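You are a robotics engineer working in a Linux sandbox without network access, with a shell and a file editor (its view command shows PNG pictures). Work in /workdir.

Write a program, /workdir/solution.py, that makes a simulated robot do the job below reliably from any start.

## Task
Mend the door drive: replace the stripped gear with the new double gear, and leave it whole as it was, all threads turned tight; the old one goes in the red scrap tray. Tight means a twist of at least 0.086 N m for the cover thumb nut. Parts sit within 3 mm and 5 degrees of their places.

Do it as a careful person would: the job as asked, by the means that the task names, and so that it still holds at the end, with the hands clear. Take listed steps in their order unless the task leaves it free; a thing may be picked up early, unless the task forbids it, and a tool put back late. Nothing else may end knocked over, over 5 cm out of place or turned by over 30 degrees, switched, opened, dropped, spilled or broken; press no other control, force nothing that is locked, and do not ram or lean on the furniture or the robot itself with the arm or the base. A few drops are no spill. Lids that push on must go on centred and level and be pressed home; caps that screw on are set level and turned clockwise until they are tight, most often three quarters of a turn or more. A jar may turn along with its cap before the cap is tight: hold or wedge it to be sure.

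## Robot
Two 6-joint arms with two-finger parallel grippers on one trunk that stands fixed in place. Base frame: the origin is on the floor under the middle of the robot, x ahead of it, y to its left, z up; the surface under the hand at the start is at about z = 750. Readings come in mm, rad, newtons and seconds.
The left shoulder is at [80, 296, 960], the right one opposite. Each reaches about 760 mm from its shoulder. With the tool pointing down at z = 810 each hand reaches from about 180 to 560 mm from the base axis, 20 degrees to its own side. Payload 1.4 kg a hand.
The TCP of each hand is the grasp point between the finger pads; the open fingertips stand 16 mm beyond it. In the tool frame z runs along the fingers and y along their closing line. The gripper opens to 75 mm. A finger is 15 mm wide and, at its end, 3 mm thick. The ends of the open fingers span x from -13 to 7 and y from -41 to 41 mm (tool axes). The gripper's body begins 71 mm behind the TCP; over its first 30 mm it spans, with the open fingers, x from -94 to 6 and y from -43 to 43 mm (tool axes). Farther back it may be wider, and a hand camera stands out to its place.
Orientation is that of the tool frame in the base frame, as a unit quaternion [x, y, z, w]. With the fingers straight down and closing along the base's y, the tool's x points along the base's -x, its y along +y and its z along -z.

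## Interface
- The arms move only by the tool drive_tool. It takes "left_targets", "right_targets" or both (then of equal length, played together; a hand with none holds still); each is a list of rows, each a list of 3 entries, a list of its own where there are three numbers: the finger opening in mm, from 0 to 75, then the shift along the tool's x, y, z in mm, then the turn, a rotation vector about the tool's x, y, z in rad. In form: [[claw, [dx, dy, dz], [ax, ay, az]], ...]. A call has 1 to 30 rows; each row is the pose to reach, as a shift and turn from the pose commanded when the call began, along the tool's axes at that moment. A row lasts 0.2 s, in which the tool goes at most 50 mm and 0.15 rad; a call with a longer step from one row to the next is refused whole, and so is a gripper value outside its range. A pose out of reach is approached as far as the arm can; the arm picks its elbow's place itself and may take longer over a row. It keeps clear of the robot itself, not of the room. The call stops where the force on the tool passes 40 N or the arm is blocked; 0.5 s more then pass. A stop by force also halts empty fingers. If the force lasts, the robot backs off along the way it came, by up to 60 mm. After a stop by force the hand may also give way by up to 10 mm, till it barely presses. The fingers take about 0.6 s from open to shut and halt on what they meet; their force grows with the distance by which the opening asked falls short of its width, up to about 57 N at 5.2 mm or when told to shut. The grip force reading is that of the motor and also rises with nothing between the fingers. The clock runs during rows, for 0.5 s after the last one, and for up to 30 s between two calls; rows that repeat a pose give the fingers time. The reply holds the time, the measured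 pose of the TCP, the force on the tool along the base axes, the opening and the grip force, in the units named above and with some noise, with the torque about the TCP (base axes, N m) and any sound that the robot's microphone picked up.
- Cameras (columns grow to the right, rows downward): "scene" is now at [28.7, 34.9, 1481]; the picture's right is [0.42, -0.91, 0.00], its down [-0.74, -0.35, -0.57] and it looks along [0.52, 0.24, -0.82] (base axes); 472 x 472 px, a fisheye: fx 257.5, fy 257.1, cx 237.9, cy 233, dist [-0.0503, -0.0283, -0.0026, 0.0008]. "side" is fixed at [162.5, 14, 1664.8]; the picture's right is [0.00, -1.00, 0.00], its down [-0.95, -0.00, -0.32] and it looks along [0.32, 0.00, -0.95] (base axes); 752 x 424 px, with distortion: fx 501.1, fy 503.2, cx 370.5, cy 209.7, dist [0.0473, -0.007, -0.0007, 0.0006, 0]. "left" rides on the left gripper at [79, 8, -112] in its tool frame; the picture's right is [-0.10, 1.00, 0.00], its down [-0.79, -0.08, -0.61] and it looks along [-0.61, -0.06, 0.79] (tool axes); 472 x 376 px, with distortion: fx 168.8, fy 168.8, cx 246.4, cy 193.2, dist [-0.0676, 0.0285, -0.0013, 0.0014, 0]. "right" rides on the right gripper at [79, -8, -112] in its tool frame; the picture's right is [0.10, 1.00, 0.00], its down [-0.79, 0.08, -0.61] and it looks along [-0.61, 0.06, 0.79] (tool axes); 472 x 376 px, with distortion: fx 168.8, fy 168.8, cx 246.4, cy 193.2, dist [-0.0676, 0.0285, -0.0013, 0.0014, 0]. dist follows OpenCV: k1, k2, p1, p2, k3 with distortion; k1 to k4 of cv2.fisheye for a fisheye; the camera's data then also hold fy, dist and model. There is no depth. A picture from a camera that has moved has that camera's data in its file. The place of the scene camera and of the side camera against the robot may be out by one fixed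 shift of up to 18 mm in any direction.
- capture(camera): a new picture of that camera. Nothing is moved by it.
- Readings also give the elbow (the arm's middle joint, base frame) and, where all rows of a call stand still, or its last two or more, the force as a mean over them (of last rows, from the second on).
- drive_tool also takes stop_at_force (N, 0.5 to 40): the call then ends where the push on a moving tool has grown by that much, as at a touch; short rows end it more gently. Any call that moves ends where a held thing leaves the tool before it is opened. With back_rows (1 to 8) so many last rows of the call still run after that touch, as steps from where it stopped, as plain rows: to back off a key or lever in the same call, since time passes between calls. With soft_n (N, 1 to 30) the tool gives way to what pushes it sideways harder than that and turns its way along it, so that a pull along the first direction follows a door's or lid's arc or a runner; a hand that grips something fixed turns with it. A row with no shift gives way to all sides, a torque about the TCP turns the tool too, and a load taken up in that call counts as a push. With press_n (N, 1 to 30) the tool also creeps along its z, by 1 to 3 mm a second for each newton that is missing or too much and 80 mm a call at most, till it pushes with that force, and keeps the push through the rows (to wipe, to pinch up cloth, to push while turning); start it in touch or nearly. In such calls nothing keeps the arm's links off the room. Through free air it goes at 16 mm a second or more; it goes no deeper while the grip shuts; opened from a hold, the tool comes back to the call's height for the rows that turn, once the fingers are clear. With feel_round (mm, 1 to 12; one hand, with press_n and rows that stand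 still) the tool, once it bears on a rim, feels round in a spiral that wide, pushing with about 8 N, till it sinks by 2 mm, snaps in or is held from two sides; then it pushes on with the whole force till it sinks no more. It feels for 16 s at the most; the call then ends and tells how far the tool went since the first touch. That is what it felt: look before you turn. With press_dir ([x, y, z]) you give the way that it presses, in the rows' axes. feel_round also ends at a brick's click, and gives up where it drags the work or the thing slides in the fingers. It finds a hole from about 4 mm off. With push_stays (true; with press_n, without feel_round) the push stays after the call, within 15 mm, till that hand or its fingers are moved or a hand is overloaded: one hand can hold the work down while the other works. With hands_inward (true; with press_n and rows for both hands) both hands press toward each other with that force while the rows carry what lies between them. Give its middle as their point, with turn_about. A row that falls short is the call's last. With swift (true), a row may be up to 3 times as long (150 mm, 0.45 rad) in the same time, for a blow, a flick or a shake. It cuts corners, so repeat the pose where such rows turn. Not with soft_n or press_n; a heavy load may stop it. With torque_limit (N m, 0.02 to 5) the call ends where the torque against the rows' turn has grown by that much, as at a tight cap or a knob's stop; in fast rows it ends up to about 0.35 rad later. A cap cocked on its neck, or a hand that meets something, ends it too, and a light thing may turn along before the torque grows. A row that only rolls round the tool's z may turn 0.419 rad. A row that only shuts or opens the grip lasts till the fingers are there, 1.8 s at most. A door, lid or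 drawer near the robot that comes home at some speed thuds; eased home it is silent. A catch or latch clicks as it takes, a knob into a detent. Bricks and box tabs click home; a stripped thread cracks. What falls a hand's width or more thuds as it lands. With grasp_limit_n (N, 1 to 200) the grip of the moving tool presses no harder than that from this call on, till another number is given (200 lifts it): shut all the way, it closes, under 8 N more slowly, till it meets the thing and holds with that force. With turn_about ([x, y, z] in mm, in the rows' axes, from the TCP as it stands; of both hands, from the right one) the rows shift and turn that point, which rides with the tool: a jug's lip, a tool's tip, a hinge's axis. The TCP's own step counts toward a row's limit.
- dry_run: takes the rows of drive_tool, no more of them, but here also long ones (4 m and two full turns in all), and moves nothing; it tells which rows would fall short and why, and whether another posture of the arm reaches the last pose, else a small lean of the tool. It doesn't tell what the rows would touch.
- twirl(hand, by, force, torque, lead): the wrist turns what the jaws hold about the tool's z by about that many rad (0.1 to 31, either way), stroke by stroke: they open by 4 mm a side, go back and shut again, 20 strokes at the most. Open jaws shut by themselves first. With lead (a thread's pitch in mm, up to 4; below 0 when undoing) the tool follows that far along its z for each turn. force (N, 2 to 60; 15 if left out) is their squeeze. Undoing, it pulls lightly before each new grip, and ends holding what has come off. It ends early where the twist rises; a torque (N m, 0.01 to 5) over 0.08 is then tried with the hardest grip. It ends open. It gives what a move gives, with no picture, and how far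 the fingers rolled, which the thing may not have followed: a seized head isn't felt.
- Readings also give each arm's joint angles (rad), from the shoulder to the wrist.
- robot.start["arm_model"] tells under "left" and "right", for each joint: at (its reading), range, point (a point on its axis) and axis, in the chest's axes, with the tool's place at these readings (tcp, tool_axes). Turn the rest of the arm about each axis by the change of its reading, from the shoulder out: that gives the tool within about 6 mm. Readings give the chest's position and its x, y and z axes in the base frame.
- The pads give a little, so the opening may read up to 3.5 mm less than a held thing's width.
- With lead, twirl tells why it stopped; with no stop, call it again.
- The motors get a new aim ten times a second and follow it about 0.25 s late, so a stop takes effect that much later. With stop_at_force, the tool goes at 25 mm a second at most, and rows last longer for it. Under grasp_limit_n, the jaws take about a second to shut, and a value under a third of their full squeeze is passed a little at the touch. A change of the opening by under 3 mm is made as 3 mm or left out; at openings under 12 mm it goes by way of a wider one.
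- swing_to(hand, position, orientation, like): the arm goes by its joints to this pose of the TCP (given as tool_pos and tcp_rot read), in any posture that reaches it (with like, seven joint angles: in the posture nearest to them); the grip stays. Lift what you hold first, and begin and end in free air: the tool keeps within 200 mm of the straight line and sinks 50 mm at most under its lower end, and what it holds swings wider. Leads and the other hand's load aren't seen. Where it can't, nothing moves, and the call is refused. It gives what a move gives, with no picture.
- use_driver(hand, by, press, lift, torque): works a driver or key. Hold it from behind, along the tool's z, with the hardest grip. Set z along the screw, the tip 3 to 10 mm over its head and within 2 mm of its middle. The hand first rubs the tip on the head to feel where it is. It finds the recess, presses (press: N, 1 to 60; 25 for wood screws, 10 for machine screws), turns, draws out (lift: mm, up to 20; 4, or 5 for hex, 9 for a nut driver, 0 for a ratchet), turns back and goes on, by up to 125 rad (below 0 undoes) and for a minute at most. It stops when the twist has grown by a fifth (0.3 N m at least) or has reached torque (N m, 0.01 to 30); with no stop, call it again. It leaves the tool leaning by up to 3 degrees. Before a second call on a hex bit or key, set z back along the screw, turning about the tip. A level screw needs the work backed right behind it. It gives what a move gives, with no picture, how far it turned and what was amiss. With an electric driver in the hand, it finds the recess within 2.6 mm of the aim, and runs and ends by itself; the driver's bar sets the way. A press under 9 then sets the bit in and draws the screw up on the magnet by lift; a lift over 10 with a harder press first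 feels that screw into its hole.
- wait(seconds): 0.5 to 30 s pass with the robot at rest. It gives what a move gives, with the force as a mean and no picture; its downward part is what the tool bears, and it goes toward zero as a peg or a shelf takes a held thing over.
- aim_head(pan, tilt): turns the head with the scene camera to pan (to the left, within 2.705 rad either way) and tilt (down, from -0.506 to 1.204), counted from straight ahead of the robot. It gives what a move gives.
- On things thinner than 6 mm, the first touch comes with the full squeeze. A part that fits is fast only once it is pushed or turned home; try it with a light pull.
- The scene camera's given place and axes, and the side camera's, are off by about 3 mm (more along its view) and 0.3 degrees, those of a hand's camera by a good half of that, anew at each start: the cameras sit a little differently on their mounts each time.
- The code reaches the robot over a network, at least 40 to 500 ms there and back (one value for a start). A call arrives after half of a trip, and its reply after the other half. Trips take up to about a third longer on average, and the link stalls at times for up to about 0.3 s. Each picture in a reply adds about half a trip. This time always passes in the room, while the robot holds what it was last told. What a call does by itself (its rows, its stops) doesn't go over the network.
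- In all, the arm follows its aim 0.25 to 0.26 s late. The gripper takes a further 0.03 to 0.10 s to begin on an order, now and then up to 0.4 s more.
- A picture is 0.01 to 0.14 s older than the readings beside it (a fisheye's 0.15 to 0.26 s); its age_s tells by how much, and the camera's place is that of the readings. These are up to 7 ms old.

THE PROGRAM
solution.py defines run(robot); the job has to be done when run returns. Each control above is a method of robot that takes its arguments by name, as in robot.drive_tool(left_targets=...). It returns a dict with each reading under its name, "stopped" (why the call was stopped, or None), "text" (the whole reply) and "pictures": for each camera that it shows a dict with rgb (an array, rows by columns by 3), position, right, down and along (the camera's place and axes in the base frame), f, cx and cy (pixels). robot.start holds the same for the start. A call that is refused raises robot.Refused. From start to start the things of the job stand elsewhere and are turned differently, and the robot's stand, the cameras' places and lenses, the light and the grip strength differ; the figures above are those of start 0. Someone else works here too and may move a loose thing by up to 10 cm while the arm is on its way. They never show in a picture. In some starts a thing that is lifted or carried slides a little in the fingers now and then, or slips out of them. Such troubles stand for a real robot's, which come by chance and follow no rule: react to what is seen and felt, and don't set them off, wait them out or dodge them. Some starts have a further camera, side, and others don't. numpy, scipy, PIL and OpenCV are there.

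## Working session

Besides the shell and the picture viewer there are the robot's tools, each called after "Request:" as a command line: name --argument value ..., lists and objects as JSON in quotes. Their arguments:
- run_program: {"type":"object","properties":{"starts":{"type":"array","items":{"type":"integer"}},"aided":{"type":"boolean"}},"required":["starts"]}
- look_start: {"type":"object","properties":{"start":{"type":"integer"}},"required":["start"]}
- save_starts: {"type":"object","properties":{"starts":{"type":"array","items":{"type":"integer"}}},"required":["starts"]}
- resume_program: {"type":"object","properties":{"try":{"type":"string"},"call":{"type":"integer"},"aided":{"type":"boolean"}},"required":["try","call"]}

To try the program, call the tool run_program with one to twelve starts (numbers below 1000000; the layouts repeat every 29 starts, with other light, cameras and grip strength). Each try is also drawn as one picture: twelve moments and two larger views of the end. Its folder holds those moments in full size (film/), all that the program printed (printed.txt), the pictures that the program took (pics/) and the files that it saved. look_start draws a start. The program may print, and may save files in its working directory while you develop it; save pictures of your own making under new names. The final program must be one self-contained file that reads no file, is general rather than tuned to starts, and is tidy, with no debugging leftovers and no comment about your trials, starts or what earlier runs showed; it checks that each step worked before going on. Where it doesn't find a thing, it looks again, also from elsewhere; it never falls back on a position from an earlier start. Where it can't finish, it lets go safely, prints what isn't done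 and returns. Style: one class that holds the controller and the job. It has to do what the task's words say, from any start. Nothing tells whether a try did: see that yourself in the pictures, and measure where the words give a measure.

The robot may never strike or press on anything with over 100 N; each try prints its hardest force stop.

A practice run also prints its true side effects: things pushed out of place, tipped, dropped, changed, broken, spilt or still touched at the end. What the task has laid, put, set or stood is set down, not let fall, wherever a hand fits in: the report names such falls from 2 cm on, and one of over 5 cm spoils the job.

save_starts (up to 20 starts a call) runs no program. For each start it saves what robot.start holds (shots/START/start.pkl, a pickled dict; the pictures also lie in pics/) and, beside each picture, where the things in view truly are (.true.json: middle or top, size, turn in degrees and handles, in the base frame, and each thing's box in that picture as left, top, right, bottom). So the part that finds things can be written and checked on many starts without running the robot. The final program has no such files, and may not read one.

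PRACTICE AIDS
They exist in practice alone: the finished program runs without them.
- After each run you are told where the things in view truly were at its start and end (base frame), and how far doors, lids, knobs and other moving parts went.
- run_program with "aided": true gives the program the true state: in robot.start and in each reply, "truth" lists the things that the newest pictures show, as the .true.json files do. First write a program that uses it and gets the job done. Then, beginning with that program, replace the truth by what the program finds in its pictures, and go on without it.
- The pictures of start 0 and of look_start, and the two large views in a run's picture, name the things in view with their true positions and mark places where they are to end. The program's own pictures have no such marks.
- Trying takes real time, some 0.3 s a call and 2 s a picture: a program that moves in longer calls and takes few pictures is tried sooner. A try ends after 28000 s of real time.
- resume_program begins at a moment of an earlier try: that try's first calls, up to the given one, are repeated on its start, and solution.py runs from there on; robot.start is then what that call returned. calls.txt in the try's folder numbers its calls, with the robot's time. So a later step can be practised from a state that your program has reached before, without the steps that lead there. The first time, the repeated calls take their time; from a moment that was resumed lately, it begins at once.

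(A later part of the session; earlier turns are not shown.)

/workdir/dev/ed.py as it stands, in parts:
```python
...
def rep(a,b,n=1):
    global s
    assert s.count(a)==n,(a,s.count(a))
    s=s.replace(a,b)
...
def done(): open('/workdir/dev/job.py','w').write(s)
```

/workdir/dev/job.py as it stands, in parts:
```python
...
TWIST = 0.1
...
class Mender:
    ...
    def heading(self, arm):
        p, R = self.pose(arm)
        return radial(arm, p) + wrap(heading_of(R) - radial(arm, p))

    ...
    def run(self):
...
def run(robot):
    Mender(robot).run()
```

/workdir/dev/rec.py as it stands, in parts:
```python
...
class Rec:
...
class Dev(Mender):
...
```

```bash
cd /workdir; sed -n 900,1415p dev/job.py
```

```text
            before = thing.p
            if thing.mounted or hidden:
                seen = self.look(arm).placed or stage > 0 or hidden
            elif stage:
                seen = self.spot(self.snap(arm), thing, anywhere=False) or stage > 1
            else:
                seen = self.spot(self.look(arm), thing)
                thing.p = thing.p if seen else None
            if not seen or np.linalg.norm((thing.p - before)[:2]) > 20:
                if stage:
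                    self.rise(arm, first)
                return False
            if not thing.radius:
                R = spin(wrap(yaw_of(thing.R) - heading_of(R), np.pi)) @ R
            p = self.grip_pose(arm, thing, R, above - thing.dip * (not thing.mounted))[0]
            if not above and np.linalg.norm(p - self.pose(arm)[0]) < 2.8:
                break
            self.move(arm, p, R, 6.0)
        return True

    def centre_line(self, arm, thing):
        """A gripped part is on its shaft: learn from that where, in the pictures, the fingers' middle lies."""
        p, R = self.pose(arm)
        if abs(wrap(heading_of(R) - yaw_of(self.drive.R))) < 0.5 or thing is self.nut:
            shaft = np.r_[self.seat(thing)[:2], thing.p[2] + thing.grip]
            arm.grasp[1] += 0.5 * (R[:, 1] @ (shaft - p) - arm.grasp[1])

    def grasp(self, arm, thing):
        """Shut the fingers on a thing and measure how they hold it; False if they don't."""
        self.squeeze(arm, thing.squeeze)
        if abs(arm.opening - thing.width) > 2.5:
            self.let_go(arm, thing.claw)
            return False

        def between_fingers():
            thing.p = thing.p - R[:, 1] * [1, 1, 0] * (R[:, 1] @ (thing.p + thing.grip * UP - p - R @ arm.grasp))

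        if thing.mounted and self.look(arm, in_touch=True).placed:
            self.centre_line(arm, thing)
        p, R = self.pose(arm)
        if not thing.mounted:
            between_fingers()
            thing.R = spin(heading_of(R))
            self.spot(self.snap(arm), thing, anywhere=False, firmness=0.3)
            between_fingers()
        axes = turn(np.cross(UP, -R[2, 1] * R[:, 1])) @ spin(heading_of(R))
        arm.held, arm.hold, thing.mounted = thing, (R.T @ (thing.p - p), R.T @ axes), False
        return True

    def pick(self, arm, thing, least_lean=0.0, blind=False):
        """Grip a thing where it lies; one that is on the drive is also drawn off its shaft."""
        misses = 0
        for _ in range(7):
            if thing.p is None or blind:
                self.search(arm, thing)
            R, mounted = self.choose_grip(arm, thing, least_lean, blind), thing.mounted
            if R is None:
                raise OutOfReach(f"the {arm.name} hand can't get at the {thing.name}")
            if not self.close_in(arm, thing, R):
                continue
            if self.grasp(arm, thing):
                return self.draw_off(arm) if mounted else None
            self.rise(arm, 35)
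            misses += 1
            if misses == 3:
                thing.mounted, thing.p = False, None
        raise Trouble(f"the {thing.name} could not be gripped")

    def fetch(self, arm, thing, least_lean=0.0):
        """Pick a thing; where the hand can't see it or can't get at it, it is first brought to a better place."""
        try:
            self.pick(arm, thing, least_lean)
        except OutOfReach:
            helper = arm
            if self.choose_grip(arm, thing, blind=True) is None:
                helper = self.right if arm is self.left else self.left
                self.park(arm)
            self.pick(helper, thing, blind=True)
            self.lay_aside(helper, HAND_OVER_PLACE, arm)
            if helper is not arm:
                self.park(helper)
            self.pick(arm, thing, least_lean)

    def place_fits(self, arm, place, yaw, spacing, for_arm):
        """Whether the hand can set its part down there, and whether another one, if asked, can then get it."""
        thing = arm.held
        p, R = self.carry_pose(arm, place, yaw)
        if self.room(p, R, thing.claw, but=[thing, self.board]) < spacing / 2:
            return False
        if not (reaches(arm, p + 25 * UP, R) and reaches(arm, p, R)):
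            return False
        thing.p, thing.R = place, spin(yaw)
        grip = self.choose_grip(for_arm, thing) if for_arm else R
        self.carry_along()
        return grip is not None and (for_arm is not self.left or grip[2, 2] < -np.cos(MOST_LEAN))

    def free_place(self, arm, wish, for_arm=None):
        """A clear place on the board near `wish`, and a turn, for the held thing."""
        thing = arm.held
        self.take_stock()
        half = np.concatenate(thing.shape).max(0)
        footprint = lattice(np.linspace(-half[0], half[0], 7), np.linspace(-half[1], half[1], 4), [0])
        places = lattice(np.arange(half[0] - 280, 281 - half[0], 10), np.arange(half[1] - 106, 111 - half[1], 10), [0])
        places = [place for place in sorted(places, key=lambda place: np.linalg.norm(place[:2] - wish))
                  if all(np.linalg.norm((place - a.points[0])[:2]) < 560 for a in (arm, for_arm or arm))]
        gaps = [min(gap(place + footprint, other) for other in self.known(thing, self.board)) for place in places]
        for spacing in (30, 20, 12):
            for place in (place for place, free in zip(places, gaps) if free > spacing):
                ahead = radial(arm, place)
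                yaw = np.clip(0, ahead - 1.4, ahead + 1.4) if thing.radius else 0
                if self.place_fits(arm, place, yaw, spacing, for_arm):
                    return place, yaw
        raise Trouble(f"there is no clear place for the {thing.name}")

    def set_down(self, arm, place, yaw, claw=None):
        """Lower the held thing step by step until it stands, let go of it and rise."""
        thing = arm.held
        for above in np.arange(6, -19, -4):
            self.move(arm, *self.carry_pose(arm, place + above * UP, yaw), 5.0)
            if thing.p[2] > place[2] + above + 4.5 or arm.support > 7:
                break
        thing.p, thing.R = np.r_[thing.p[:2], place[2]], spin(yaw_of(thing.R))
        self.let_go(arm, claw or thing.claw)
        self.rise(arm, 32)

    def lay_aside(self, arm, wish, for_arm=None):
        thing = arm.held
        place, yaw = self.free_place(arm, self.drive.p[:2] + wish, for_arm)
        self.travel(arm, *self.carry_pose(arm, place + 22 * UP, yaw))
        self.look(arm)
        self.set_down(arm, place, yaw)
        if not self.spot(self.look(arm), thing):
            self.search(arm, thing)

    # ------------------------------------------------------------ the drive's parts

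    def draw_off(self, arm):
        """Lift the held part straight up off its shaft."""
        thing = arm.held
        for _ in range(3):
            clear = np.r_[self.seat(thing)[:2], max(thing.perch, STUD_TOP * (not thing.radius)) + 12]
            self.move(arm, *self.carry_pose(arm, clear, yaw_of(thing.R)), 5.0)
            self.look(arm)
            if thing.p[2] > clear[2] - 8:
                return
        raise Trouble(f"the {thing.name} does not come off")

    def press_on(self, arm, down):
        """Press the held part down in small steps of the joints for as long as it gives."""
        thing, height = arm.held, np.inf
        while thing.perch - 8 < thing.p[2] < height - 0.8:
            height = thing.p[2]
            self.send(arm, [arm.aim + 3 * down] * 2)

    def gauge_hold(self, arm, share=1.0):
        """The held part rests on its shaft's tip: correct the hold by that; gives the change in the part's place.

        Whether the picture misled or the part has slid, one that hangs lower also hangs farther from the camera.
        """
        thing, (p, R) = arm.held, self.pose(arm)
        ray = thing.p + thing.faces[0][:, 2].max() * UP - p - R @ arm.eye
        shift = share * (thing.perch - thing.p[2]) * (UP + 0.75 * (share == 1) * ray * [1, 1, 0] / ray[2])
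        arm.hold = arm.hold[0] + R.T @ shift, arm.hold[1]
        self.carry_along()
        return shift

    def thread_on(self, arm, yaw):
        """Get the held part's bore over its shaft: set it on the tip, see where it landed, hop and try again.

        It is first set down beside the bore, which tells how it hangs in the fingers. After that each hop goes to
        the likeliest place of the bore that is left.
        """
        thing, best, chance = arm.held, np.array([-1.0, 3.3]), None
        for above, go in ((24, self.travel), (10, self.move)):
            go(arm, *self.carry_pose(arm, np.r_[self.seat(thing)[:2] + best / 2, thing.perch + above], yaw))
            self.look(arm)
        offsets = lattice(*[np.arange(-5, 5.01, 0.1)] * 2, [0]).reshape(101, 101, 3)[..., :2]
        shaft = self.seat(thing)[:2]
        on_tip = solve(arm, *self.carry_pose(arm, np.r_[shaft, thing.perch], yaw), arm.q)[0]
        per_mm = np.linalg.inv(forward(arm, on_tip + bend(arm, on_tip))[2])[:, :3]
        down = -per_mm[:, 2]
        lead = JOINT_FRICTION * np.r_[1, np.sign(down[1:4]), 0, 0]
        trim = spin(radial(arm, thing.p))[:2, :2] @ [-1.2, -2]
        for attempt in range(28):
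            q = on_tip + per_mm[:, :2] @ (self.seat(thing)[:2] - shaft + best + trim)
            up, land = q - lead - 7 * down - [0.008, 0, 0, 0, 0, 0], q + lead + 5 * down
            half = np.r_[land[0], (up[1:] + land[1:]) / 2]
            self.send(arm, [half, up, up, half, land])
            if chance is None or thing.p[2] < thing.perch - 0.8:
                self.press_on(arm, down)
            self.look(arm, in_touch=True)
            depth, miss = thing.perch - thing.p[2], (thing.p - self.seat(thing))[:2]
            trim += (best - miss) * max(0.45, 1 / (1 + 0.5 * attempt))
            if np.abs(trim).max() > 9 or chance is not None and depth < -2.5:
                break
            if chance is None and miss[1] < 2.2:
                continue
            if chance is None:
                shift = self.gauge_hold(arm)
                on_tip = on_tip - per_mm @ shift
                away = np.linalg.norm(offsets / [np.hypot(0.75, 0.3 * shift[2]), 0.75], axis=-1)
                chance = np.exp(-0.5 * away ** 2) + 0.1 * np.exp(-0.5 * (away / 2.3) ** 2)
            elif depth > thing.sink:
                return np.linalg.norm(miss) < 6
            else:
                chance *= 1 - 0.85 * np.exp(-(np.linalg.norm(offsets - miss, axis=-1) / 0.7) ** 4)
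                if depth < 1:
                    on_tip = on_tip - per_mm @ self.gauge_hold(arm, 0.3)
            best = offsets[np.unravel_index(cv2.GaussianBlur(chance, (0, 0), 5).argmax(), chance.shape)]
        self.rise(arm, 20)
        return False

    def centre_hold(self, arm):
        """The held part is on its shaft: correct by that where it sits in the hand."""
        miss = (arm.held.p - self.seat(arm.held)) * [1, 1, 0]
        arm.hold = arm.hold[0] - self.pose(arm)[1].T @ miss, arm.hold[1]
        self.carry_along()
        self.centre_line(arm, arm.held)

    def work_home(self, arm, yaw):
        """Lower the held part along its shaft and work it to and fro until it drops onto its seat."""
        thing = arm.held
        play, twist, slack = (2.5, 0.07, 3) if thing.radius else (4, 0.015, 2)
        wiggles = [np.array(wiggle) * [play, play, twist] for wiggle in (
            (0, 0, 0), (0, 0, 2), (0, 0, -2), (1, 0, 0), (0, 1, 1), (-1, 0, 3), (0, -1, -1), (0, 0, -3), (0, 0, 0))]
        last = np.zeros(3)
        for wiggle in [last] * int(thing.p[2] > thing.seat[2] + 14) + wiggles:
            start, end = thing.p[2], max(thing.p[2] - 20, thing.seat[2] - 4)
            count = int(max((start - end) / 4, np.abs((wiggle - last) / [2, 2, 0.02]).max())) + 1
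            poses = [self.carry_pose(arm, np.r_[self.seat(thing)[:2] + [x, y], z], yaw + turned)
                     for (x, y, turned), z in zip(np.linspace(last, wiggle, count + 1)[1:],
                                                  np.linspace(start, end, count + 1)[1:])]
            self.follow(arm, self.path(arm, arm.q, poses))
            self.look(arm, in_touch=True)
            if thing.p[2] < thing.seat[2] + slack:
                return True
            last = wiggle
        return False

    def take_off(self, thing, wish, for_arm=None):
        for _ in range(4):
            try:
                self.fetch(self.left, thing)
                return self.lay_aside(self.left, wish, for_arm)
            except Dropped as trouble:
                print(trouble)
        raise Trouble(f"the {thing.name} could not be taken off")

    def held_right(self, arm, yaw):
        """Whether the hand, as it holds its part, can take that down its shaft."""
        seat = self.seat(arm.held)
        poses = [self.carry_pose(arm, np.r_[seat[:2], z], yaw) for z in (seat[2], arm.held.perch + 15)]
        return poses[0][1][2, 2] < -np.cos(MOST_LEAN) and all(reaches(arm, *pose) for pose in poses)

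    def leave(self, arm):
        """Let go of the held part where it is, on the drive."""
        arm.held.mounted = True
        self.let_go(arm, arm.held.claw)

    def put_on(self, thing, wish):
        """Fetch a part, thread it onto its shaft and work it home; the nut is left on the start of its thread."""
        arm = self.left
        for _ in range(7):
            try:
                self.fetch(arm, thing)
                yaw = yaw_of(self.drive.R)
                if self.held_right(arm, yaw) and self.thread_on(arm, yaw):
                    if thing is self.nut:
                        return self.leave(arm)
                    if thing.radius:
                        self.centre_hold(arm)
                    if self.work_home(arm, yaw):
                        self.leave(arm)
                        return self.rise(arm, STUD_TOP + 22 - thing.p[2] - thing.grip)
                    self.draw_off(arm)
                self.lay_aside(arm, wish, arm)
            except Dropped as trouble:
                print(trouble)
        raise Trouble(f"the {thing.name} could not be fitted")

    def heading(self, arm):
        p, R = self.pose(arm)
        return radial(arm, p) + wrap(heading_of(R) - radial(arm, p))

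    def stroke_range(self, arm):
        """The lean and the two headings between which the hand can go round the nut."""
        ahead = radial(arm, self.nut.p)
        for lean in LEANS:
            ends = []
            for way in (-1, 1):
                heading = ahead
                while abs(heading - ahead) < 1.85 and reaches(
                        arm, *self.grip_pose(arm, self.nut, hand_axes(heading + 0.1 * way, lean), 6)):
                    heading += 0.1 * way
                ends.append(heading)
            if ends[1] - ends[0] > 1.5:
                return lean, *ends
        raise Trouble("the hand can't go round the nut")

    def swing(self, arm, lean, end):
        """With open fingers, go round the nut to another heading."""
        start = self.heading(arm)
        headings = np.linspace(start, end, int(abs(end - start) / 0.14) + 2)[1:]
        self.follow(arm, self.path(arm, arm.q, [self.grip_pose(arm, self.nut, hand_axes(h, lean)) for h in headings]))
        self.look(arm)

    def grip_nut(self, arm, lean, heading):
        self.swing(arm, lean, heading)
        for _ in range(3):
            for _ in range(2):
                p, R = self.grip_pose(arm, self.nut, hand_axes(heading, lean))
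                if np.linalg.norm(p - self.pose(arm)[0]) > 2.8:
                    self.move(arm, p, R)
                    self.look(arm)
            if self.grasp(arm, self.nut):
                return
            self.look(arm)
        raise Trouble("the nut could not be gripped")

    def turn_nut(self, arm, end, push=0.0, step=0.14, **options):
        """Turn the held nut to another heading, following its thread; gives why that was stopped, or None."""
        nut, start = self.nut, self.heading(arm)
        headings = np.linspace(start, end, int(abs(end - start) / step) + 2)[1:]
        heights = nut.rise - push + THREAD_PITCH * (headings - start) / (2 * np.pi)
        poses = [self.carry_pose(arm, self.seat(nut) + z * UP, h) for z, h in zip(heights, headings)]
        try:
            return self.follow(arm, self.path(arm, arm.q, poses), **options)
        finally:
            turns = (self.heading(arm) - start) / (2 * np.pi)
            self.turns += turns
            nut.rise = np.clip(nut.rise + THREAD_PITCH * turns, 0, THREAD_LENGTH)

    def nut_is_free(self, arm):
        """Pull lightly at the held nut; if it doesn't come, it is left on its thread."""
        p, R = self.pose(arm)
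        self.rise(arm, 10)
        if self.pose(arm)[0][2] > p[2] + 2.5:
            self.rise(arm, 10)
            if self.pose(arm)[0][2] > p[2] + 6.5:
                return True
            self.move(arm, p - 3 * UP, R)
        return False

    def approach_nut(self, arm):
        """Bring the open fingers round the nut; gives the lean and the headings for the strokes."""
        views = (self.overlook(arm, self.drive.p - offset) for offset in ([60, 0, 0], [110, 40, 0], [20, 40, 0]))
        if not any(view and view.placed for view in views):
            raise Trouble("the hand camera doesn't find the drive")
        lean, first, last = self.stroke_range(arm)
        heading = np.clip(0, first, last)
        if not any(self.close_in(arm, self.nut, hand_axes(heading, lean)) for _ in range(2)):
            raise Trouble("the hand camera doesn't find the nut")
        for share in (0.5, 1):
            self.swing(arm, lean, heading + share * (last - heading))
        return lean, first, last

    def unscrew_nut(self):
        arm, nut = self.left, self.nut
        lean, first, last = self.approach_nut(arm)
        while nut.mounted:
            if self.turns > 12:
                raise Trouble("the nut doesn't come off")
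            self.grip_nut(arm, lean, first)
            try:
                self.turn_nut(arm, last)
                if self.nut_is_free(arm):
                    self.draw_off(arm)
                    self.lay_aside(arm, NUT_PLACE)
                else:
                    self.leave(arm)
            except Dropped as trouble:
                print(trouble)
        if nut.p is None:
            self.search(arm, nut)

    def tighten(self, arm, friction):
        """Turn on in small steps with the hardest grip; gives the twist that stays."""
        twists = [0.0]
        for _ in range(4):
            self.turn_nut(arm, self.heading(arm) - 0.08, push=1, step=0.03, grasp_limit_n=57)
            readings = [arm.twist]
            for _ in range(3):
                self.take_readings(self.robot.wait(seconds=0.5))
                readings.append(arm.twist)
            twists.append(np.mean(readings) - friction)
            if min(twists[-2:]) > TWIST or twists[-1] > 1.5 * TWIST:
                return twists[-1]
        return min(twists[-2:])

    def run_nut_down(self, arm):
        """Turn the nut down, stroke by stroke, until two grips in a row find it tight; gives the twist."""
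        lean, last, first = self.stroke_range(arm)
        twists, frictions = [0.0], [0.06]
        while min(twists[-2:]) < TWIST and self.turns > -4 and len(twists) < 60:
            self.grip_nut(arm, lean, first)
            friction, limit = np.median(frictions), TWIST if self.turns < 1.2 else 2.5 * TWIST
            try:
                if (twists[-1] > TWIST or self.turn_nut(arm, last + 0.3, push=3, torque_limit=limit)
                        or arm.twist > friction + 0.7 * limit):
                    twists.append(self.tighten(arm, friction))
                else:
                    twists.append(0.0)
                    frictions.append(arm.twist)
                self.leave(arm)
            except Dropped as trouble:
                print(trouble)
                twists.append(0.0)
                self.nut.mounted = True
        self.rise(arm, 35)
        return min(twists[-2:])

    def screw_nut_on(self):
        undone, self.nut.rise = self.turns, THREAD_LENGTH
        self.put_on(self.nut, NUT_PLACE)
        twist = self.run_nut_down(self.left)
        print(f"The nut took {undone - self.turns:.1f} turns, against {undone:.1f} to undo it, and {twist:.2f} N m.")
        if twist < TWIST:
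            raise Trouble("the nut doesn't get tight")
        if self.turns > 1.5:
            raise Trouble("the nut jams before it is down")

    def lay_in_tray(self, arm):
        """Set the held gear down in the tray, leaning it as far as the arm's reach asks."""
        tray, (point, axes) = self.tray, arm.hold
        for _ in range(3):
            ahead = radial(arm, tray.p)
            place = tray.p + spin(ahead) @ [-10, 0, 3]
            for lean in LEANS[:5]:
                R = hand_axes(ahead, lean)
                lowest = ((np.concatenate(arm.held.shape) @ axes.T + point) @ R[2]).min()
                arm.hold = R.T @ np.r_[(R @ point)[:2], lowest], R.T @ spin(ahead)
                if reaches(arm, *self.carry_pose(arm, place + 36 * UP, ahead)):
                    break
            self.travel(arm, *self.carry_pose(arm, place + 36 * UP, ahead))
            before = tray.p
            if not self.spot(self.look(arm), tray):
                self.spot(self.head_view(), tray)
            if np.linalg.norm(tray.p - before) < 12:
                return self.set_down(arm, place + tray.p - before, ahead, 26)
        raise Trouble("the tray doesn't stay in its place")

    def gear_in_tray(self):
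        """Whether the head camera sees a patch of the gear's size inside the tray's red."""
        view, tray = self.head_view(), self.tray
        self.spot(view, tray)
        centres = lattice(np.arange(-27, 28, 3), np.arange(-21, 22, 3), [8]) @ tray.R.T + tray.p
        red = sample(view.red[0], project(view, centres[:, None] + drum(12, 0, 0))).mean(1)
        return red.min() < 0.3 < red.max()

    def scrap_old_gear(self):
        arm, gear, tray = self.right, self.old_gear, self.tray
        self.park(self.left)
        self.take_stock()
        if tray.p is None:
            self.search(arm, tray)
        for _ in range(4):
            try:
                if gear.p is not None:
                    self.overlook(arm, gear.p, 110)
                self.fetch(arm, gear, LEANS[1])
                self.lay_in_tray(arm)
            except Dropped as trouble:
                print(trouble)
            self.park(arm)
            if self.gear_in_tray():
                return
            gear.p = None
        raise Trouble("the old gear could not be put in the tray")

    # ------------------------------------------------------------ the job

    def steps(self):
        return [
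            ("find the drive", self.find_work),
            ("take off the nut", self.unscrew_nut),
            ("take off the cover", lambda: self.take_off(self.cover, COVER_PLACE)),
            ("take out the output gear", lambda: self.take_off(self.output_gear, GEAR_PLACE)),
            ("take out the stripped gear", lambda: self.take_off(self.old_gear, HAND_OVER_PLACE, self.right)),
            ("fit the new gear", lambda: self.put_on(self.new_gear, GEAR_PLACE)),
            ("fit the output gear", lambda: self.put_on(self.output_gear, GEAR_PLACE)),
            ("fit the cover", lambda: self.put_on(self.cover, COVER_PLACE)),
            ("screw the nut tight", self.screw_nut_on),
            ("put the stripped gear in the tray", self.scrap_old_gear),
        ]

    def put_away(self, arm):
        """Leave what is held on its seat if it is there, and else on the board."""
        if arm.held and np.linalg.norm(arm.held.p - self.seat(arm.held)) < 8:
            self.leave(arm)
        elif arm.held:
            self.lay_aside(arm, GEAR_PLACE)

    def give_up(self):
        """Set down what is held and take the hands clear."""
        for arm in (self.left, self.right):
            for action in (self.put_away, self.park):
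                try:
                    action(arm)
                except Exception as trouble:
                    print(trouble)

    def run(self):
        steps = self.steps()
        for number, (name, step) in enumerate(steps):
            try:
                step()
            except Exception as trouble:
                print(f"Stopped: {trouble}.")
                self.give_up()
                print("Not done: " + "; ".join(name for name, _ in steps[number:]) + ".")
                return
            print(f"Done: {name}.")


def run(robot):
    Mender(robot).run()
```

```bash
cd /workdir; cat dev/rec.py; cat dev/snap/sol_wrapper.py; cat dev/ed.py; cat dev/lg.sh; cat solution.py
```

```text
"""dev wrapper: logs calls, truth and views"""
import sys,os,pickle,time,traceback,numpy as np
np.set_printoptions(precision=1,suppress=True,linewidth=220)
from job import *
import job
NAMES={'nut':('cover thumb nut',6.5),'cover':('drive cover',17),'output gear':('output gear',9),'old gear':('stripped gear',12.5),'new gear':('double gear',12.5),'drive':('door drive',38),'tray':('scrap tray',9)}
LOG=[None]
def log(*a):
    if LOG[0] is None: LOG[0]=open('log.txt','a')
    print(*a,file=LOG[0],flush=True)
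class Rec:
    def __init__(s,robot,n=0): s._r=robot;s.start=robot.start;s.Refused=robot.Refused;s.n=n;s.truth={};s.fresh=set();s.t=0;s.last=robot.start;s.see(robot.start)
    def see(s,r):
        if r.get('pictures'): s.fresh=set();s.pic=list(r['pictures'].values())[0]['rgb']
        for t in r.get('truth',[]) or []: s.truth[t['name']]=t;s.fresh.add(t['name'])
        s.t=r.get('time_s',s.t)
    def __getattr__(s,k):
        f=getattr(s._r,k)
        def g(**a):
            try: r=f(**a)
            except s.Refused as e: log('REFUSED',k,e);raise
            s.n+=1;s.see(r)
            if 'left_opening' in r: s.last=r
            if r.get('stopped'): log('   STOP',s.n,r['stopped'])
            for l in r['text'].split('\n'):
                if l.strip() and not l.startswith(('time_s','left_','right_','chest','head','stops so far','stopped in row','taken','left joints','right joints')): log('   TEXT',s.n,l[:300])
            return r
        return g
class Dev(Mender):
    moves=[];depth=0
    def T(c,name):
        k,h=NAMES[name];t=c.robot.truth
        if k not in t or 'drive board' not in t: return np.full(3,np.nan),np.nan,np.nan
        b=t['drive board'];B=spin(np.radians(b['yaw']))
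        return (np.array(t[k]['centre'])-b['centre'])@B-[0,0,h+4],wrap(t[k]['yaw']-b['yaw'],360),t[k]['tilt']
    def rel(c,name):
        t=c.things[name];p,y,tl=c.T(name)
        if t.p is None: return f'{name} unknown, true {p}'
        return f"{name} est {t.p} {np.degrees(yaw_of(t.R)):.1f} true {p} {y:.0f} tilt {tl}{'' if NAMES[name][0] in c.robot.fresh else ' (old)'}"
    def keep(c,v,tag,arm=None):
        d={k:getattr(v,k) for k in('p','R','f','c','dist','fisheye','free')};d['rgb']=c.robot.pic;d['prior']=getattr(v,'prior',None)
        d['truth']={n:c.T(n) for n in NAMES};d['things']={k:(None if t.p is None else t.p.copy(),t.R.copy(),t.mounted) for k,t in c.things.items()}
        if arm: d.update(arm=arm.name,opening=arm.opening,held=arm.held and arm.held.name,eye=(arm.eye,arm.eye_axes),q=arm.q,bend=bend(arm,arm.q),hold=getattr(arm,'hold',None))
        os.makedirs('views',exist_ok=True);pickle.dump(d,open(f'views/{c.robot.n:04d}_{tag}.pkl','wb'))
    def snap(c,arm):
        v=c.v=super().snap(arm);v.prior=(v.p,v.R);v.arm=arm;v.kept=False;return v
    def head_view(c):
        v=super().head_view();c.keep(v,'head');return v
    def look(c,arm,in_touch=False):
        a=c.pose(arm)[0];v=super().look(arm,in_touch);b,R=c.pose(arm);who=sys._getframe(1).f_code.co_name
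        c.keep(c.v,who,arm);v.kept=True;name=arm.held.name if arm.held else getattr(c,'target',None)
        log(c.robot.n,'%.0fs'%c.robot.t,who,'G',b+R@arm.grasp,'h %.2f'%heading_of(R),'surp',b-a,'sh %.2f %.2f'%(c.v.share,c.v.drive_share),'' if v.placed else 'LOST','op',arm.opening,'|',c.rel(name) if name else '','| D',c.drive.p[:2],'%.1f'%np.degrees(yaw_of(c.drive.R)),c.T('drive')[0][:2],c.T('drive')[1])
        return v
    def spot(c,view,thing,*a,**k):
        r=super().spot(view,thing,*a,**k);who=sys._getframe(1).f_code.co_name;x=''
        if not getattr(view,'kept',True):
            c.keep(view,who,view.arm);view.kept=True;b,R=c.pose(view.arm);x=f'{c.robot.n} {who} G {b+R@view.arm.grasp} op {view.arm.opening}'
        log('    spot',r,c.rel(thing.name),x);return r
    def gauge_hold(c,*a):
        r=super().gauge_hold(*a)
        if len(a)<2: log('    gauge',r)
        return r
    def move(c,arm,p,R,*a):
        r=super().move(arm,p,R,*a);who=sys._getframe(1).f_code.co_name;w2=sys._getframe(2).f_code.co_name
        if who=='set_down' or w2=='nut_is_free': log('    %s %d lag %.1f Fz %.1f z %.1f'%(who if who=='set_down' else 'pull',c.robot.n,c.pose(arm)[0][2]-p[2],arm.support,arm.held.p[2]))
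        return r
    def send(c,arm,aims,**o):
        q0,a0=arm.q,arm.aim
        try: return super().send(arm,aims,**o)
        finally:
            r=c.robot.last;c.moves.append((c.robot.n,arm.name,sys._getframe(1).f_code.co_name,sys._getframe(2).f_code.co_name,q0,a0,np.array(aims),arm.q,r[arm.name+'_contact_force'],r[arm.name+'_ft_torque'],r[arm.name+'_finger_force'],arm.opening))
    def turn_nut(c,arm,b,*x,**k):
        a=c.heading(arm);r=super().turn_nut(arm,b,*x,**k);log('    turn %.2f>%.2f got %.2f tw %.3f lag'%(a,b,c.heading(arm),arm.twist),(arm.aim-arm.q)*1e3,'op',arm.opening,'rise %.1f turns %.2f'%(c.nut.rise,c.turns));return r
    def gear_in_tray(c):
        r=super().gear_in_tray();log('    in tray',r);return r
    def tighten(c,*a):
        r=super().tighten(*a);log('    tighten',a[1:],r);return r
    def pick(c,arm,thing,*a,**k): c.target=thing.name;return super().pick(arm,thing,*a,**k)
    def save(c,name):
        pickle.dump({k:v for k,v in c.__dict__.items() if k not in('robot','v')}|{'truth':c.robot.truth},open(f'state_{name}.pkl','wb'));pickle.dump(c.moves,open('moves.pkl','wb'));log('SAVED',name,'at call',c.robot.n)
    def steps(c):
        def w(i,n,f):
            def g():
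                log('=====',n)
                try: f()
                except Exception: log(traceback.format_exc());raise
                finally: c.save(str(i))
                log('   ',' | '.join(f'{k} {c.T(k)[0]} {c.T(k)[1]:.0f} {c.T(k)[2]}' for k in NAMES))
            return g
        return [(n,w(i,n,f)) for i,(n,f) in enumerate(super().steps())][getattr(c,'first',0):getattr(c,'upto',99)]
def restore(cls,robot,fn,n):
    c=cls.__new__(cls);d=pickle.load(open(fn,'rb'));robot=Rec(robot,n);robot.truth=d.pop('truth')|robot.truth;c.__dict__.update(d);c.robot=robot;c.body.name='robot';c.body.shape=BODY;c.turns=d.get('turns',d.get('thread_turns'))
    for n,t in c.things.items(): vars(t).update(THINGS[n])
    c.take_readings(robot.start);return c
def start_no(): return int(os.getcwd().split('start')[-1])
import sys;sys.path.insert(0,'/workdir/dev')
from rec import *
def run(robot):
    c=Dev(Rec(robot));c.target='nut';c.run()
s=open('/workdir/dev/job.py').read()
def rep(a,b,n=1):
    global s
    assert s.count(a)==n,(a,s.count(a))
    s=s.replace(a,b)
def between(a,b,new):
    global s
    assert s.count(a)==1,(a,s.count(a))
    i=s.index(a);j=s.index(b,i)
    s=s[:i]+new+s[j:]
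def done(): open('/workdir/dev/job.py','w').write(s)
#!/bin/bash
# lg.sh run from-pattern [n]
sed -n "/$2/,\$p" /workdir/runs/$1/log.txt | grep -vE '^SAVED|stops so far|TEXT [0-9]+ stopped in row' | sed -E 's/ +/ /g; s/\[ /[/g; s/ \]/]/g; s/ tilt 0//; s/ \| D .*//; s/; the commanded pose.*//; s/ op / o/; s/ surp / s/; s/ sh / /; s/(new|old|output) gear est/\1/; s/ est//' | head -${3:-60} | cut -c1-${4:-170}
import sys;sys.path.insert(0,'/workdir/dev')
from rec import *
class P(Dev):
    def yaw(c):
        c.robot.capture(camera='left');return 'nut %.0f drive %.0f'%(wrap(c.T('nut')[1]-c.T('drive')[1],360),c.T('drive')[1])
    def turn_nut(c,arm,b,*x,**k):
        r=super().turn_nut(arm,b,*x,**k);log('      YAW',c.yaw());return r
def run(robot):
    c=P(Rec(robot));c.target='nut';c.find_work();arm=c.left
    lean,first,last=c.approach_nut(arm)
    c.grip_nut(arm,lean,first);log('ORIG',c.yaw())
    c.turn_nut(arm,first+{6:2.0,51:1.2,20:2.8}[start_no()]);c.leave(arm)
    c.rise=lambda *a:None
    log('RESULT',c.run_nut_down(arm))
    for heading in (first+2.2,last):
        c.grip_nut(arm,lean,heading)
        for i in range(11):
            c.turn_nut(arm,c.heading(arm)-(0.08 if heading<last else 0.13),push=1,step=0.03,grasp_limit_n=57)
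            r=[arm.twist]
            for _ in range(3):
                c.take_readings(c.robot.wait(seconds=0.5));r.append(arm.twist)
            log('      MEAN %.3f'%np.mean(r))
        c.leave(arm)
```

```bash
cd /workdir; for s in 6 20 51; do echo "== $s"; sed -n '/ORIG/,$p' runs/020_start$s/log.txt | grep -E 'ORIG|turn |YAW|tighten|RESULT|MEAN|STOP' | sed -E 's/ +/ /g; s/lag \[.* ([-0-9.]+)\]/lag \1/; s/ rise.*//' | awk '{printf "%s%s", $0, (/YAW|ORIG|RESULT|tighten/ ? "\n":" ")}' | cut -c1-150 | head -42; done
```

```text
== 6
ORIG nut 0 drive 0
 turn -1.55>0.45 got 0.45 tw -0.046 lag [-3.8 -6.6 1.6 23.4 -4.5 8. ] op 17.0  YAW nut 114 drive 0
 STOP 37 stopped in row 8 (left hand): the torque grew by the amount asked; the commanded pose is now the measured one  turn 2.24>-1.26 got 1.46 tw -0
 turn 1.46>1.38 got 1.39 tw -0.051 lag -20.9 op 17.0  YAW nut 67 drive 0
 turn 1.39>1.31 got 1.33 tw 0.013 lag -25.2 op 17.0  YAW nut 63 drive 0
 turn 1.33>1.25 got 1.26 tw 0.055 lag -19.7 op 17.0  YAW nut 59 drive 0
 turn 1.26>1.18 got 1.19 tw 0.019 lag -23.2 op 17.0  YAW nut 56 drive 0
 tighten (np.float64(0.06),) -0.045424216793670376
 STOP 68 stopped in row 11 (left hand): the torque grew by the amount asked; the commanded pose is now the measured one  turn 2.24>-1.26 got 0.85 tw -
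 turn 0.85>0.77 got 0.79 tw 0.132 lag -29.9 op 16.2  YAW nut -26 drive 0
 turn 0.79>0.71 got 0.73 tw 0.051 lag -29.3 op 16.2  YAW nut -29 drive 0
 turn 0.73>0.65 got 0.67 tw 0.106 lag -33.1 op 16.2  YAW nut -33 drive 0
 turn 0.67>0.59 got 0.61 tw 0.120 lag -30.7 op 16.2  YAW nut -36 drive 0
 tighten (np.float64(0.06),) 0.051658191510005266
 STOP 95 stopped in row 3 (left hand): the torque grew by the amount asked; the commanded pose is now the measured one  turn 2.26>-1.26 got 2.19 tw -0
 turn 2.19>2.11 got 2.13 tw 0.136 lag -24.7 op 16.8  YAW nut -33 drive 0
 turn 2.12>2.04 got 2.07 tw 0.163 lag [ 2.3 -22.2 29.7 -27.6 2.2 -38. ] op 16.8  YAW nut -36 drive 0
 turn 2.06>1.98 got 2.01 tw 0.186 lag -37.5 op 16.8  YAW nut -38 drive 0
 turn 2.01>1.93 got 1.95 tw 0.108 lag -29.7 op 16.5  YAW nut -40 drive 0
 tighten (np.float64(0.06),) 0.030405603055354585
 STOP 126 stopped in row 8 (left hand): the torque grew by the amount asked; the commanded pose is now the measured one  turn 2.24>-1.26 got 1.35 tw 0
 turn 1.35>1.27 got 1.30 tw 0.157 lag -39.3 op 16.2  YAW nut -68 drive 0
 turn 1.30>1.22 got 1.25 tw 0.143 lag -42.3 op 16.2  YAW nut -71 drive 0
 turn 1.25>1.17 got 1.20 tw 0.148 lag [ -0.6 -14.5 15.8 -4.1 -1.3 -38. ] op 16.2  YAW nut -74 drive 0
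 turn 1.20>1.12 got 1.15 tw 0.173 lag -40.8 op 16.2  YAW nut -77 drive 0
 tighten (np.float64(0.06),) 0.058050139278330457
 STOP 157 stopped in row 2 (left hand): the torque grew by the amount asked; the commanded pose is now the measured one  turn 2.25>-1.26 got 2.20 tw -
 turn 2.20>2.12 got 2.16 tw 0.243 lag -41.6 op 16.8  YAW nut -83 drive 0
 tighten (np.float64(0.06),) 0.15219528629105564
 turn 2.26>2.18 got 2.21 tw 0.248 lag -35.6 op 16.2  YAW nut -86 drive 0
 turn 2.20>2.12 got 2.15 tw 0.239 lag -33.5 op 16.2  YAW nut -90 drive 0
 tighten (np.float64(0.06),) 0.12630733057785182
RESULT 0.12630733057785182
 turn 0.65>0.57 got 0.61 tw 0.211 lag -39.9 op 17.0  YAW nut -92 drive 0
 MEAN 0.167  turn 0.60>0.52 got 0.55 tw 0.241 lag -38.4 op 17.0  YAW nut -95 drive -1
 MEAN 0.215  turn 0.54>0.46 got 0.50 tw 0.210 lag -41.7 op 17.0  YAW nut -97 drive -1
 MEAN 0.200  turn 0.49>0.41 got 0.44 tw 0.173 lag -41.5 op 17.0  YAW nut -101 drive -1
 MEAN 0.174  turn 0.44>0.36 got 0.40 tw 0.248 lag -43.6 op 17.0  YAW nut -103 drive -1
 MEAN 0.206  turn 0.39>0.31 got 0.34 tw 0.188 lag -41.3 op 17.0  YAW nut -106 drive -1
 MEAN 0.184  turn 0.34>0.26 got 0.29 tw 0.222 lag -43.5 op 17.0  YAW nut -109 drive -1
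 MEAN 0.207  turn 0.29>0.21 got 0.24 tw 0.206 lag -40.6 op 17.0  YAW nut -111 drive -1
 MEAN 0.196  turn 0.23>0.15 got 0.19 tw 0.222 lag -44.9 op 17.0  YAW nut -113 drive -1
== 20
ORIG nut 0 drive 0
 turn -1.76>1.05 got 1.05 tw -0.011 lag 6.7 op 16.5  YAW nut 163 drive 0
 STOP 37 stopped in row 10 (left hand): the torque grew by the amount asked; the commanded pose is now the measured one  turn 2.04>-1.46 got 1.08 tw -
 turn 1.08>1.00 got 1.01 tw -0.027 lag [ -0.1 -14. 7.8 5.7 -0. -22. ] op 16.5  YAW nut 95 drive 0
 turn 1.01>0.93 got 0.94 tw -0.000 lag -19.5 op 16.2  YAW nut 91 drive 0
 turn 0.94>0.86 got 0.88 tw 0.045 lag -25.4 op 16.2  YAW nut 87 drive 0
 turn 0.88>0.80 got 0.82 tw 0.104 lag -24.4 op 16.5  YAW nut 84 drive 0
 tighten (np.float64(0.06),) -0.023187798534948637
 STOP 68 stopped in row 17 (left hand): the torque grew by the amount asked; the commanded pose is now the measured one  turn 2.04>-1.46 got 0.01 tw -
 turn 0.01>-0.07 got -0.05 tw 0.147 lag -31.8 op 16.2  YAW nut -37 drive 0
 turn -0.05>-0.13 got -0.11 tw 0.163 lag -27.7 op 16.2  YAW nut -41 drive 0
 turn -0.12>-0.20 got -0.18 tw 0.158 lag -29.4 op 16.2  YAW nut -44 drive 0
 turn -0.18>-0.26 got -0.23 tw 0.126 lag -32.9 op 16.2  YAW nut -48 drive 0
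 tighten (np.float64(0.06),) 0.06839917875919527
 STOP 95 stopped in row 2 (left hand): the torque grew by the amount asked; the commanded pose is now the measured one  turn 2.05>-1.46 got 2.00 tw -0
 turn 2.00>1.92 got 1.94 tw 0.181 lag -34.1 op 17.0  YAW nut -50 drive 0
 turn 1.94>1.86 got 1.89 tw 0.195 lag -33.1 op 17.0  YAW nut -54 drive 0
 turn 1.88>1.80 got 1.83 tw 0.171 lag [ 3.3 -18.6 19.3 -19.1 3.9 -30. ] op 17.0  YAW nut -57 drive 0
 tighten (np.float64(0.06),) 0.1142930674268352
 turn 2.05>1.97 got 2.03 tw 0.512 lag -64.8 op 16.2  YAW nut -57 drive -1
 tighten (np.float64(0.06),) 0.33828307148616776
RESULT 0.1142930674268352
 turn 0.45>0.37 got 0.40 tw 0.161 lag -39.8 op 16.8  YAW nut -57 drive -1
 MEAN 0.153  turn 0.40>0.32 got 0.34 tw 0.126 lag -31.4 op 16.5  YAW nut -58 drive -1
 MEAN 0.082  turn 0.34>0.26 got 0.28 tw 0.133 lag [ 1. -15.7 19.5 -18.8 -8.3 -35. ] op 16.5  YAW nut -58 drive -1
 MEAN 0.111  turn 0.27>0.19 got 0.23 tw 0.239 lag -41.8 op 16.2  YAW nut -58 drive -1
 MEAN 0.239  turn 0.23>0.15 got 0.20 tw 0.354 lag -57.2 op 16.2  YAW nut -58 drive -1
 MEAN 0.300  turn 0.19>0.11 got 0.14 tw 0.183 lag -42.1 op 16.2  YAW nut -61 drive -1
 MEAN 0.163  turn 0.13>0.05 got 0.08 tw 0.202 lag -37.5 op 16.2  YAW nut -64 drive -1
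 MEAN 0.167  turn 0.08>-0.00 got 0.03 tw 0.164 lag -33.7 op 16.2  YAW nut -67 drive -1
 MEAN 0.133  turn 0.02>-0.06 got -0.03 tw 0.197 lag [ 4.9 -14.7 15.5 4.9 -4.6 -40. ] op 16.2  YAW nut -71 drive -1
 MEAN 0.140  turn -0.03>-0.11 got -0.08 tw 0.204 lag -39.3 op 16.2  YAW nut -74 drive -1
 MEAN 0.139  turn -0.09>-0.17 got -0.14 tw 0.232 lag -38.5 op 16.2  YAW nut -77 drive -1
 MEAN 0.174  turn 2.05>1.92 got 1.94 tw 0.100 lag -33.3 op 16.5  YAW nut -77 drive -1
 MEAN 0.118  turn 1.94>1.81 got 1.84 tw 0.183 lag -39.4 op 16.2  YAW nut -77 drive -1
 MEAN 0.133  turn 1.84>1.71 got 1.76 tw 0.343 lag -55.8 op 16.0  YAW nut -77 drive -1
 MEAN 0.330  turn 1.75>1.62 got 1.68 tw 0.417 lag -69.2 op 16.2  YAW nut -78 drive -1
 MEAN 0.353  turn 1.67>1.54 got 1.60 tw 0.502 lag -69.1 op 16.5  YAW nut -79 drive -1
 MEAN 0.412  turn 1.59>1.46 got 1.51 tw 0.393 lag -59.8 op 16.5  YAW nut -81 drive -1
 MEAN 0.353  turn 1.51>1.38 got 1.43 tw 0.328 lag -54.6 op 16.8  YAW nut -80 drive -2
 MEAN 0.293  turn 1.42>1.29 got 1.33 tw 0.239 lag -45.9 op 16.8  YAW nut -81 drive -2
 MEAN 0.233  turn 1.33>1.20 got 1.24 tw 0.139 lag -43.9 op 17.0  YAW nut -86 drive -2
== 51
ORIG nut 0 drive 0
 turn -1.05>0.16 got 0.15 tw -0.060 lag 10.9 op 16.8  YAW nut 68 drive 0
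 STOP 33 stopped in row 11 (left hand): the torque grew by the amount asked; the commanded pose is now the measured one  turn 2.75>-0.74 got 1.57 tw -
 turn 1.57>1.49 got 1.50 tw 0.031 lag -20.3 op 16.8  YAW nut -2 drive 0
 turn 1.50>1.42 got 1.42 tw 0.066 lag -19.2 op 16.8  YAW nut -6 drive 0
 turn 1.42>1.34 got 1.36 tw 0.057 lag -23.5 op 16.8  YAW nut -10 drive 0
 turn 1.36>1.28 got 1.29 tw 0.003 lag -17.6 op 16.8  YAW nut -14 drive 0
 tighten (np.float64(0.06),) -0.026620568977962306
 STOP 60 stopped in row 3 (left hand): the torque grew by the amount asked; the commanded pose is now the measured one  turn 2.75>-0.74 got 2.73 tw -0
 turn 2.73>2.65 got 2.68 tw 0.317 lag -35.9 op 16.5  YAW nut -16 drive 0
 tighten (np.float64(0.06),) 0.20065657031877765
 turn 2.76>2.68 got 2.72 tw 0.389 lag -45.2 op 16.2  YAW nut -19 drive 0
 tighten (np.float64(0.06),) 0.26466994641396085
RESULT 0.20065657031877765
 turn 1.16>1.08 got 1.11 tw 0.135 lag -33.5 op 16.5  YAW nut -19 drive 0
 MEAN 0.154  turn 1.10>1.02 got 1.04 tw 0.104 lag -22.7 op 16.5  YAW nut -20 drive 0
 MEAN 0.110  turn 1.03>0.95 got 0.97 tw 0.165 lag -24.2 op 16.2  YAW nut -20 drive 0
 MEAN 0.107  turn 0.96>0.88 got 0.92 tw 0.256 lag -37.9 op 16.2  YAW nut -20 drive 0
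 MEAN 0.212  turn 0.91>0.83 got 0.86 tw 0.320 lag -40.4 op 16.2  YAW nut -22 drive 0
 MEAN 0.277  turn 0.86>0.78 got 0.82 tw 0.333 lag -48.3 op 16.2  YAW nut -24 drive 0
 MEAN 0.311  turn 0.81>0.73 got 0.77 tw 0.370 lag -48.2 op 16.2  YAW nut -27 drive 0
 MEAN 0.315  turn 0.76>0.68 got 0.72 tw 0.405 lag -51.1 op 16.2  YAW nut -29 drive 0
 MEAN 0.324  turn 0.71>0.63 got 0.67 tw 0.393 lag -47.7 op 16.2  YAW nut -30 drive -1
 MEAN 0.328  turn 0.66>0.58 got 0.63 tw 0.430 lag -56.4 op 16.2  YAW nut -32 drive -1
 MEAN 0.344  turn 0.62>0.54 got 0.58 tw 0.388 lag -47.9 op 16.2  YAW nut -34 drive -2
 MEAN 0.331  turn 2.76>2.63 got 2.65 tw 0.170 lag -24.1 op 16.5  YAW nut -35 drive -2
 MEAN 0.122  turn 2.64>2.51 got 2.53 tw 0.148 lag -24.6 op 16.2  YAW nut -35 drive -2
 MEAN 0.155  turn 2.53>2.40 got 2.44 tw 0.375 lag -53.8 op 16.2  YAW nut -35 drive -2
 MEAN 0.328  turn 2.43>2.30 got 2.35 tw 0.486 lag -55.7 op 16.2  YAW nut -39 drive -2
 MEAN 0.377  turn 2.33>2.20 got 2.26 tw 0.464 lag -59.6 op 16.5  YAW nut -41 drive -2
 MEAN 0.390  turn 2.24>2.11 got 2.16 tw 0.389 lag -48.3 op 16.5  YAW nut -41 drive -3
 MEAN 0.351  turn 2.15>2.02 got 2.06 tw 0.334 lag -46.5 op 16.8  YAW nut -42 drive -3
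 MEAN 0.318  turn 2.05>1.92 got 1.95 tw 0.298 lag -30.8 op 16.8  YAW nut -43 drive -3
 MEAN 0.254  turn 1.94>1.81 got 1.83 tw 0.128 lag -20.2 op 16.5  YAW nut -43 drive -3
 MEAN 0.104  turn 1.82>1.69 got 1.72 tw 0.227 lag [ 4.4 -18.4 22.1 -28.7 -6. -33. ] op 16.2  YAW nut -43 drive -3
 MEAN 0.216  turn 1.71>1.58 got 1.63 tw 0.400 lag -57.5 op 16.2  YAW nut -44 drive -3
 MEAN 0.353 
```

```bash
cd /workdir/dev; cat > /tmp/e.py <<'EOF'
from ed import *
rep("self.heading(arm) - 0.08, push=1","self.heading(arm) - 0.1, push=1")
rep("twists[-1] > 1.5 * TWIST","twists[-1] > 2 * TWIST")
done()
EOF
PYTHONPATH=. python /tmp/e.py
cat > build.py <<'EOF'
j=open('/workdir/dev/job.py').read()
r=open('/workdir/dev/rec.py').read().replace('from job import *\n','').replace('import job\n','')
r=r[:r.index('def restore')]
open('/workdir/solution.py','w').write(j[:j.index('\ndef run(robot)')]+'\n'+r+"def run(robot):\n    c=Dev(Rec(robot));c.target='nut';c.run()\n")
EOF
python build.py; cp job.py snap/job_021.py; cd ..; python -c "import solution"; tail -5 solution.py; grep -n "pickle" solution.py | cut -c1-150; cat dev/mock.py | head -60; df -h /workdir | tail -1; du -sh runs
```

```text
                log('   ',' | '.join(f'{k} {c.T(k)[0]} {c.T(k)[1]:.0f} {c.T(k)[2]}' for k in NAMES))
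            return g
        return [(n,w(i,n,f)) for i,(n,f) in enumerate(super().steps())][getattr(c,'first',0):getattr(c,'upto',99)]
def run(robot):
    c=Dev(Rec(robot));c.target='nut';c.run()
1415:import sys,os,pickle,time,traceback,numpy as np
1455:        os.makedirs('views',exist_ok=True);pickle.dump(d,open(f'views/{c.robot.n:04d}_{tag}.pkl','wb'))
1491:        pickle.dump({k:v for k,v in c.__dict__.items() if k not in('robot','v')}|{'truth':c.robot.truth},open(f'state_{name}.pkl','wb'));pickle.d
import sys,time,traceback;sys.path.insert(0,'/workdir/dev');sys.path.insert(0,'/workdir')
from job import *
from mont import st
from t_scene import truth
np.set_printoptions(precision=1,suppress=True,linewidth=200)
class Robot:
    class Refused(Exception): pass
    def __init__(s,n):
        s.start=st(n);s.t=0;s.calls=0;s.short=[];s.minroom={}
    def reply(s):
        r={'stopped':None,'text':''}
        for a in (s.c.left,s.c.right):
            q=s.q[a.name];p,R,_=forward(a,q);j=np.zeros(7);j[JOINTS]=q
            r[a.name+'_tool_pos']=s.c.frame@p+s.c.origin;r[a.name+'_tcp_rot']=Rotation.from_matrix(s.c.frame@R).as_quat();r[a.name+'_joint angles']=j
            r[a.name+'_opening']=s.op[a.name];r[a.name+'_ft_torque']=np.array([0,0,s.c.tq]);r[a.name+'_contact_force']=np.array([0,0,10.*(a.held is not None and (p+R@a.hold[0])[2]<0)])
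        return r
    def drive_tool(s,**k):
        s.calls+=1
        for a in (s.c.left,s.c.right):
            rows=k.get(a.name+'_targets')
            if not rows: continue
            assert 1<=len(rows)<=30
            p0,R0,_=forward(a,s.q[a.name]);ld,lr=np.zeros(3),np.eye(3)
            for claw,d,r in rows:
                assert 0<=claw<=75 and np.linalg.norm(d-ld)<50 and np.linalg.norm(turn_of(turn(r)@lr.T))<.15,(claw,d-ld,np.linalg.norm(turn_of(turn(r)@lr.T)))
                ld,lr=np.array(d),turn(r)
                s.q[a.name],miss=inverse(a,p0+R0@d,R0@turn(r),s.q[a.name],a.limits+[[-.04],[.04]])
                if miss>1: s.short.append((s.c.step,round(miss,1)))
                s.op[a.name]=claw if claw else s.c.width
                if s.c.board.p is not None:
                    p,R,_=forward(a,s.q[a.name]);pts=hand_points(s.op[a.name])@R.T+p
                    for t in s.c.known(a.held,s.c.target):
                        g=gap(pts,t) if t.name!='board' else pts[:,2].min()
                        key=(s.c.step[:18],t.name);s.minroom[key]=min(s.minroom.get(key,99),g)
                    key=(s.c.step[:18],'leaflet');s.minroom[key]=min(s.minroom.get(key,99),.8*(140+.7*pts[:,2]-pts[:,1]).min())
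            s.t+=.2*len(rows)+.8
        return s.reply()
    def wait(s,seconds): s.t+=seconds+.6;return s.reply()
    def aim_head(s,**k): pass
class Mock(Mender):
    tq=0;width=0;step='';target=None
    def __init__(c,n):
        r=Robot(n);r.c=c;super().__init__(r);r.q={a.name:a.q for a in(c.left,c.right)};r.op={'left':75,'right':75}
        T=truth(n);b=T['drive board'];c.B=(np.array(b['centre'])+[0,0,4-758],spin(np.radians(b['yaw'])))
        c.true={'tray':np.array([205,62,0.]),'new gear':((np.array(T['double gear']['centre'])-b['centre'])@c.B[1])*[1,1,0]};c.notes=[]
    def find_work(c):
        for arm in (c.right,c.left): c.follow(arm,c.line(arm,arm.q,*true_pose(arm,arm.park),40))
        c.move_frame(*c.B);c.board.p=np.zeros(3);c.drive.p=np.array([0,30,0.])
        for t in (c.things['works'],c.old_gear,c.output_gear,c.cover,c.nut): t.mounted=True
        c.carry_along();c.tray.p=c.true['tray'];c.new_gear.p=c.true['new gear']
    def look(c,arm,in_touch=False): c.robot.t+=.2;c.carry_along();return SimpleNamespace(placed=True)
    def head_view(c): return SimpleNamespace()
    def snap(c,arm): return SimpleNamespace()
    def take_stock(c): pass
    def gear_in_tray(c): return True
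    def gauge_hold(c,*a): return np.zeros(3)
    def spot(c,view,thing,*a,**k): return True
    def check_hold(c,*a,**k): return True
    def squeeze(c,arm,f): c.width=c.target.width;super().squeeze(arm,f)
    def close_in(c,arm,thing,R):
/dev/vda        252G  5.9G   76G   8% /
4.4G	runs
```

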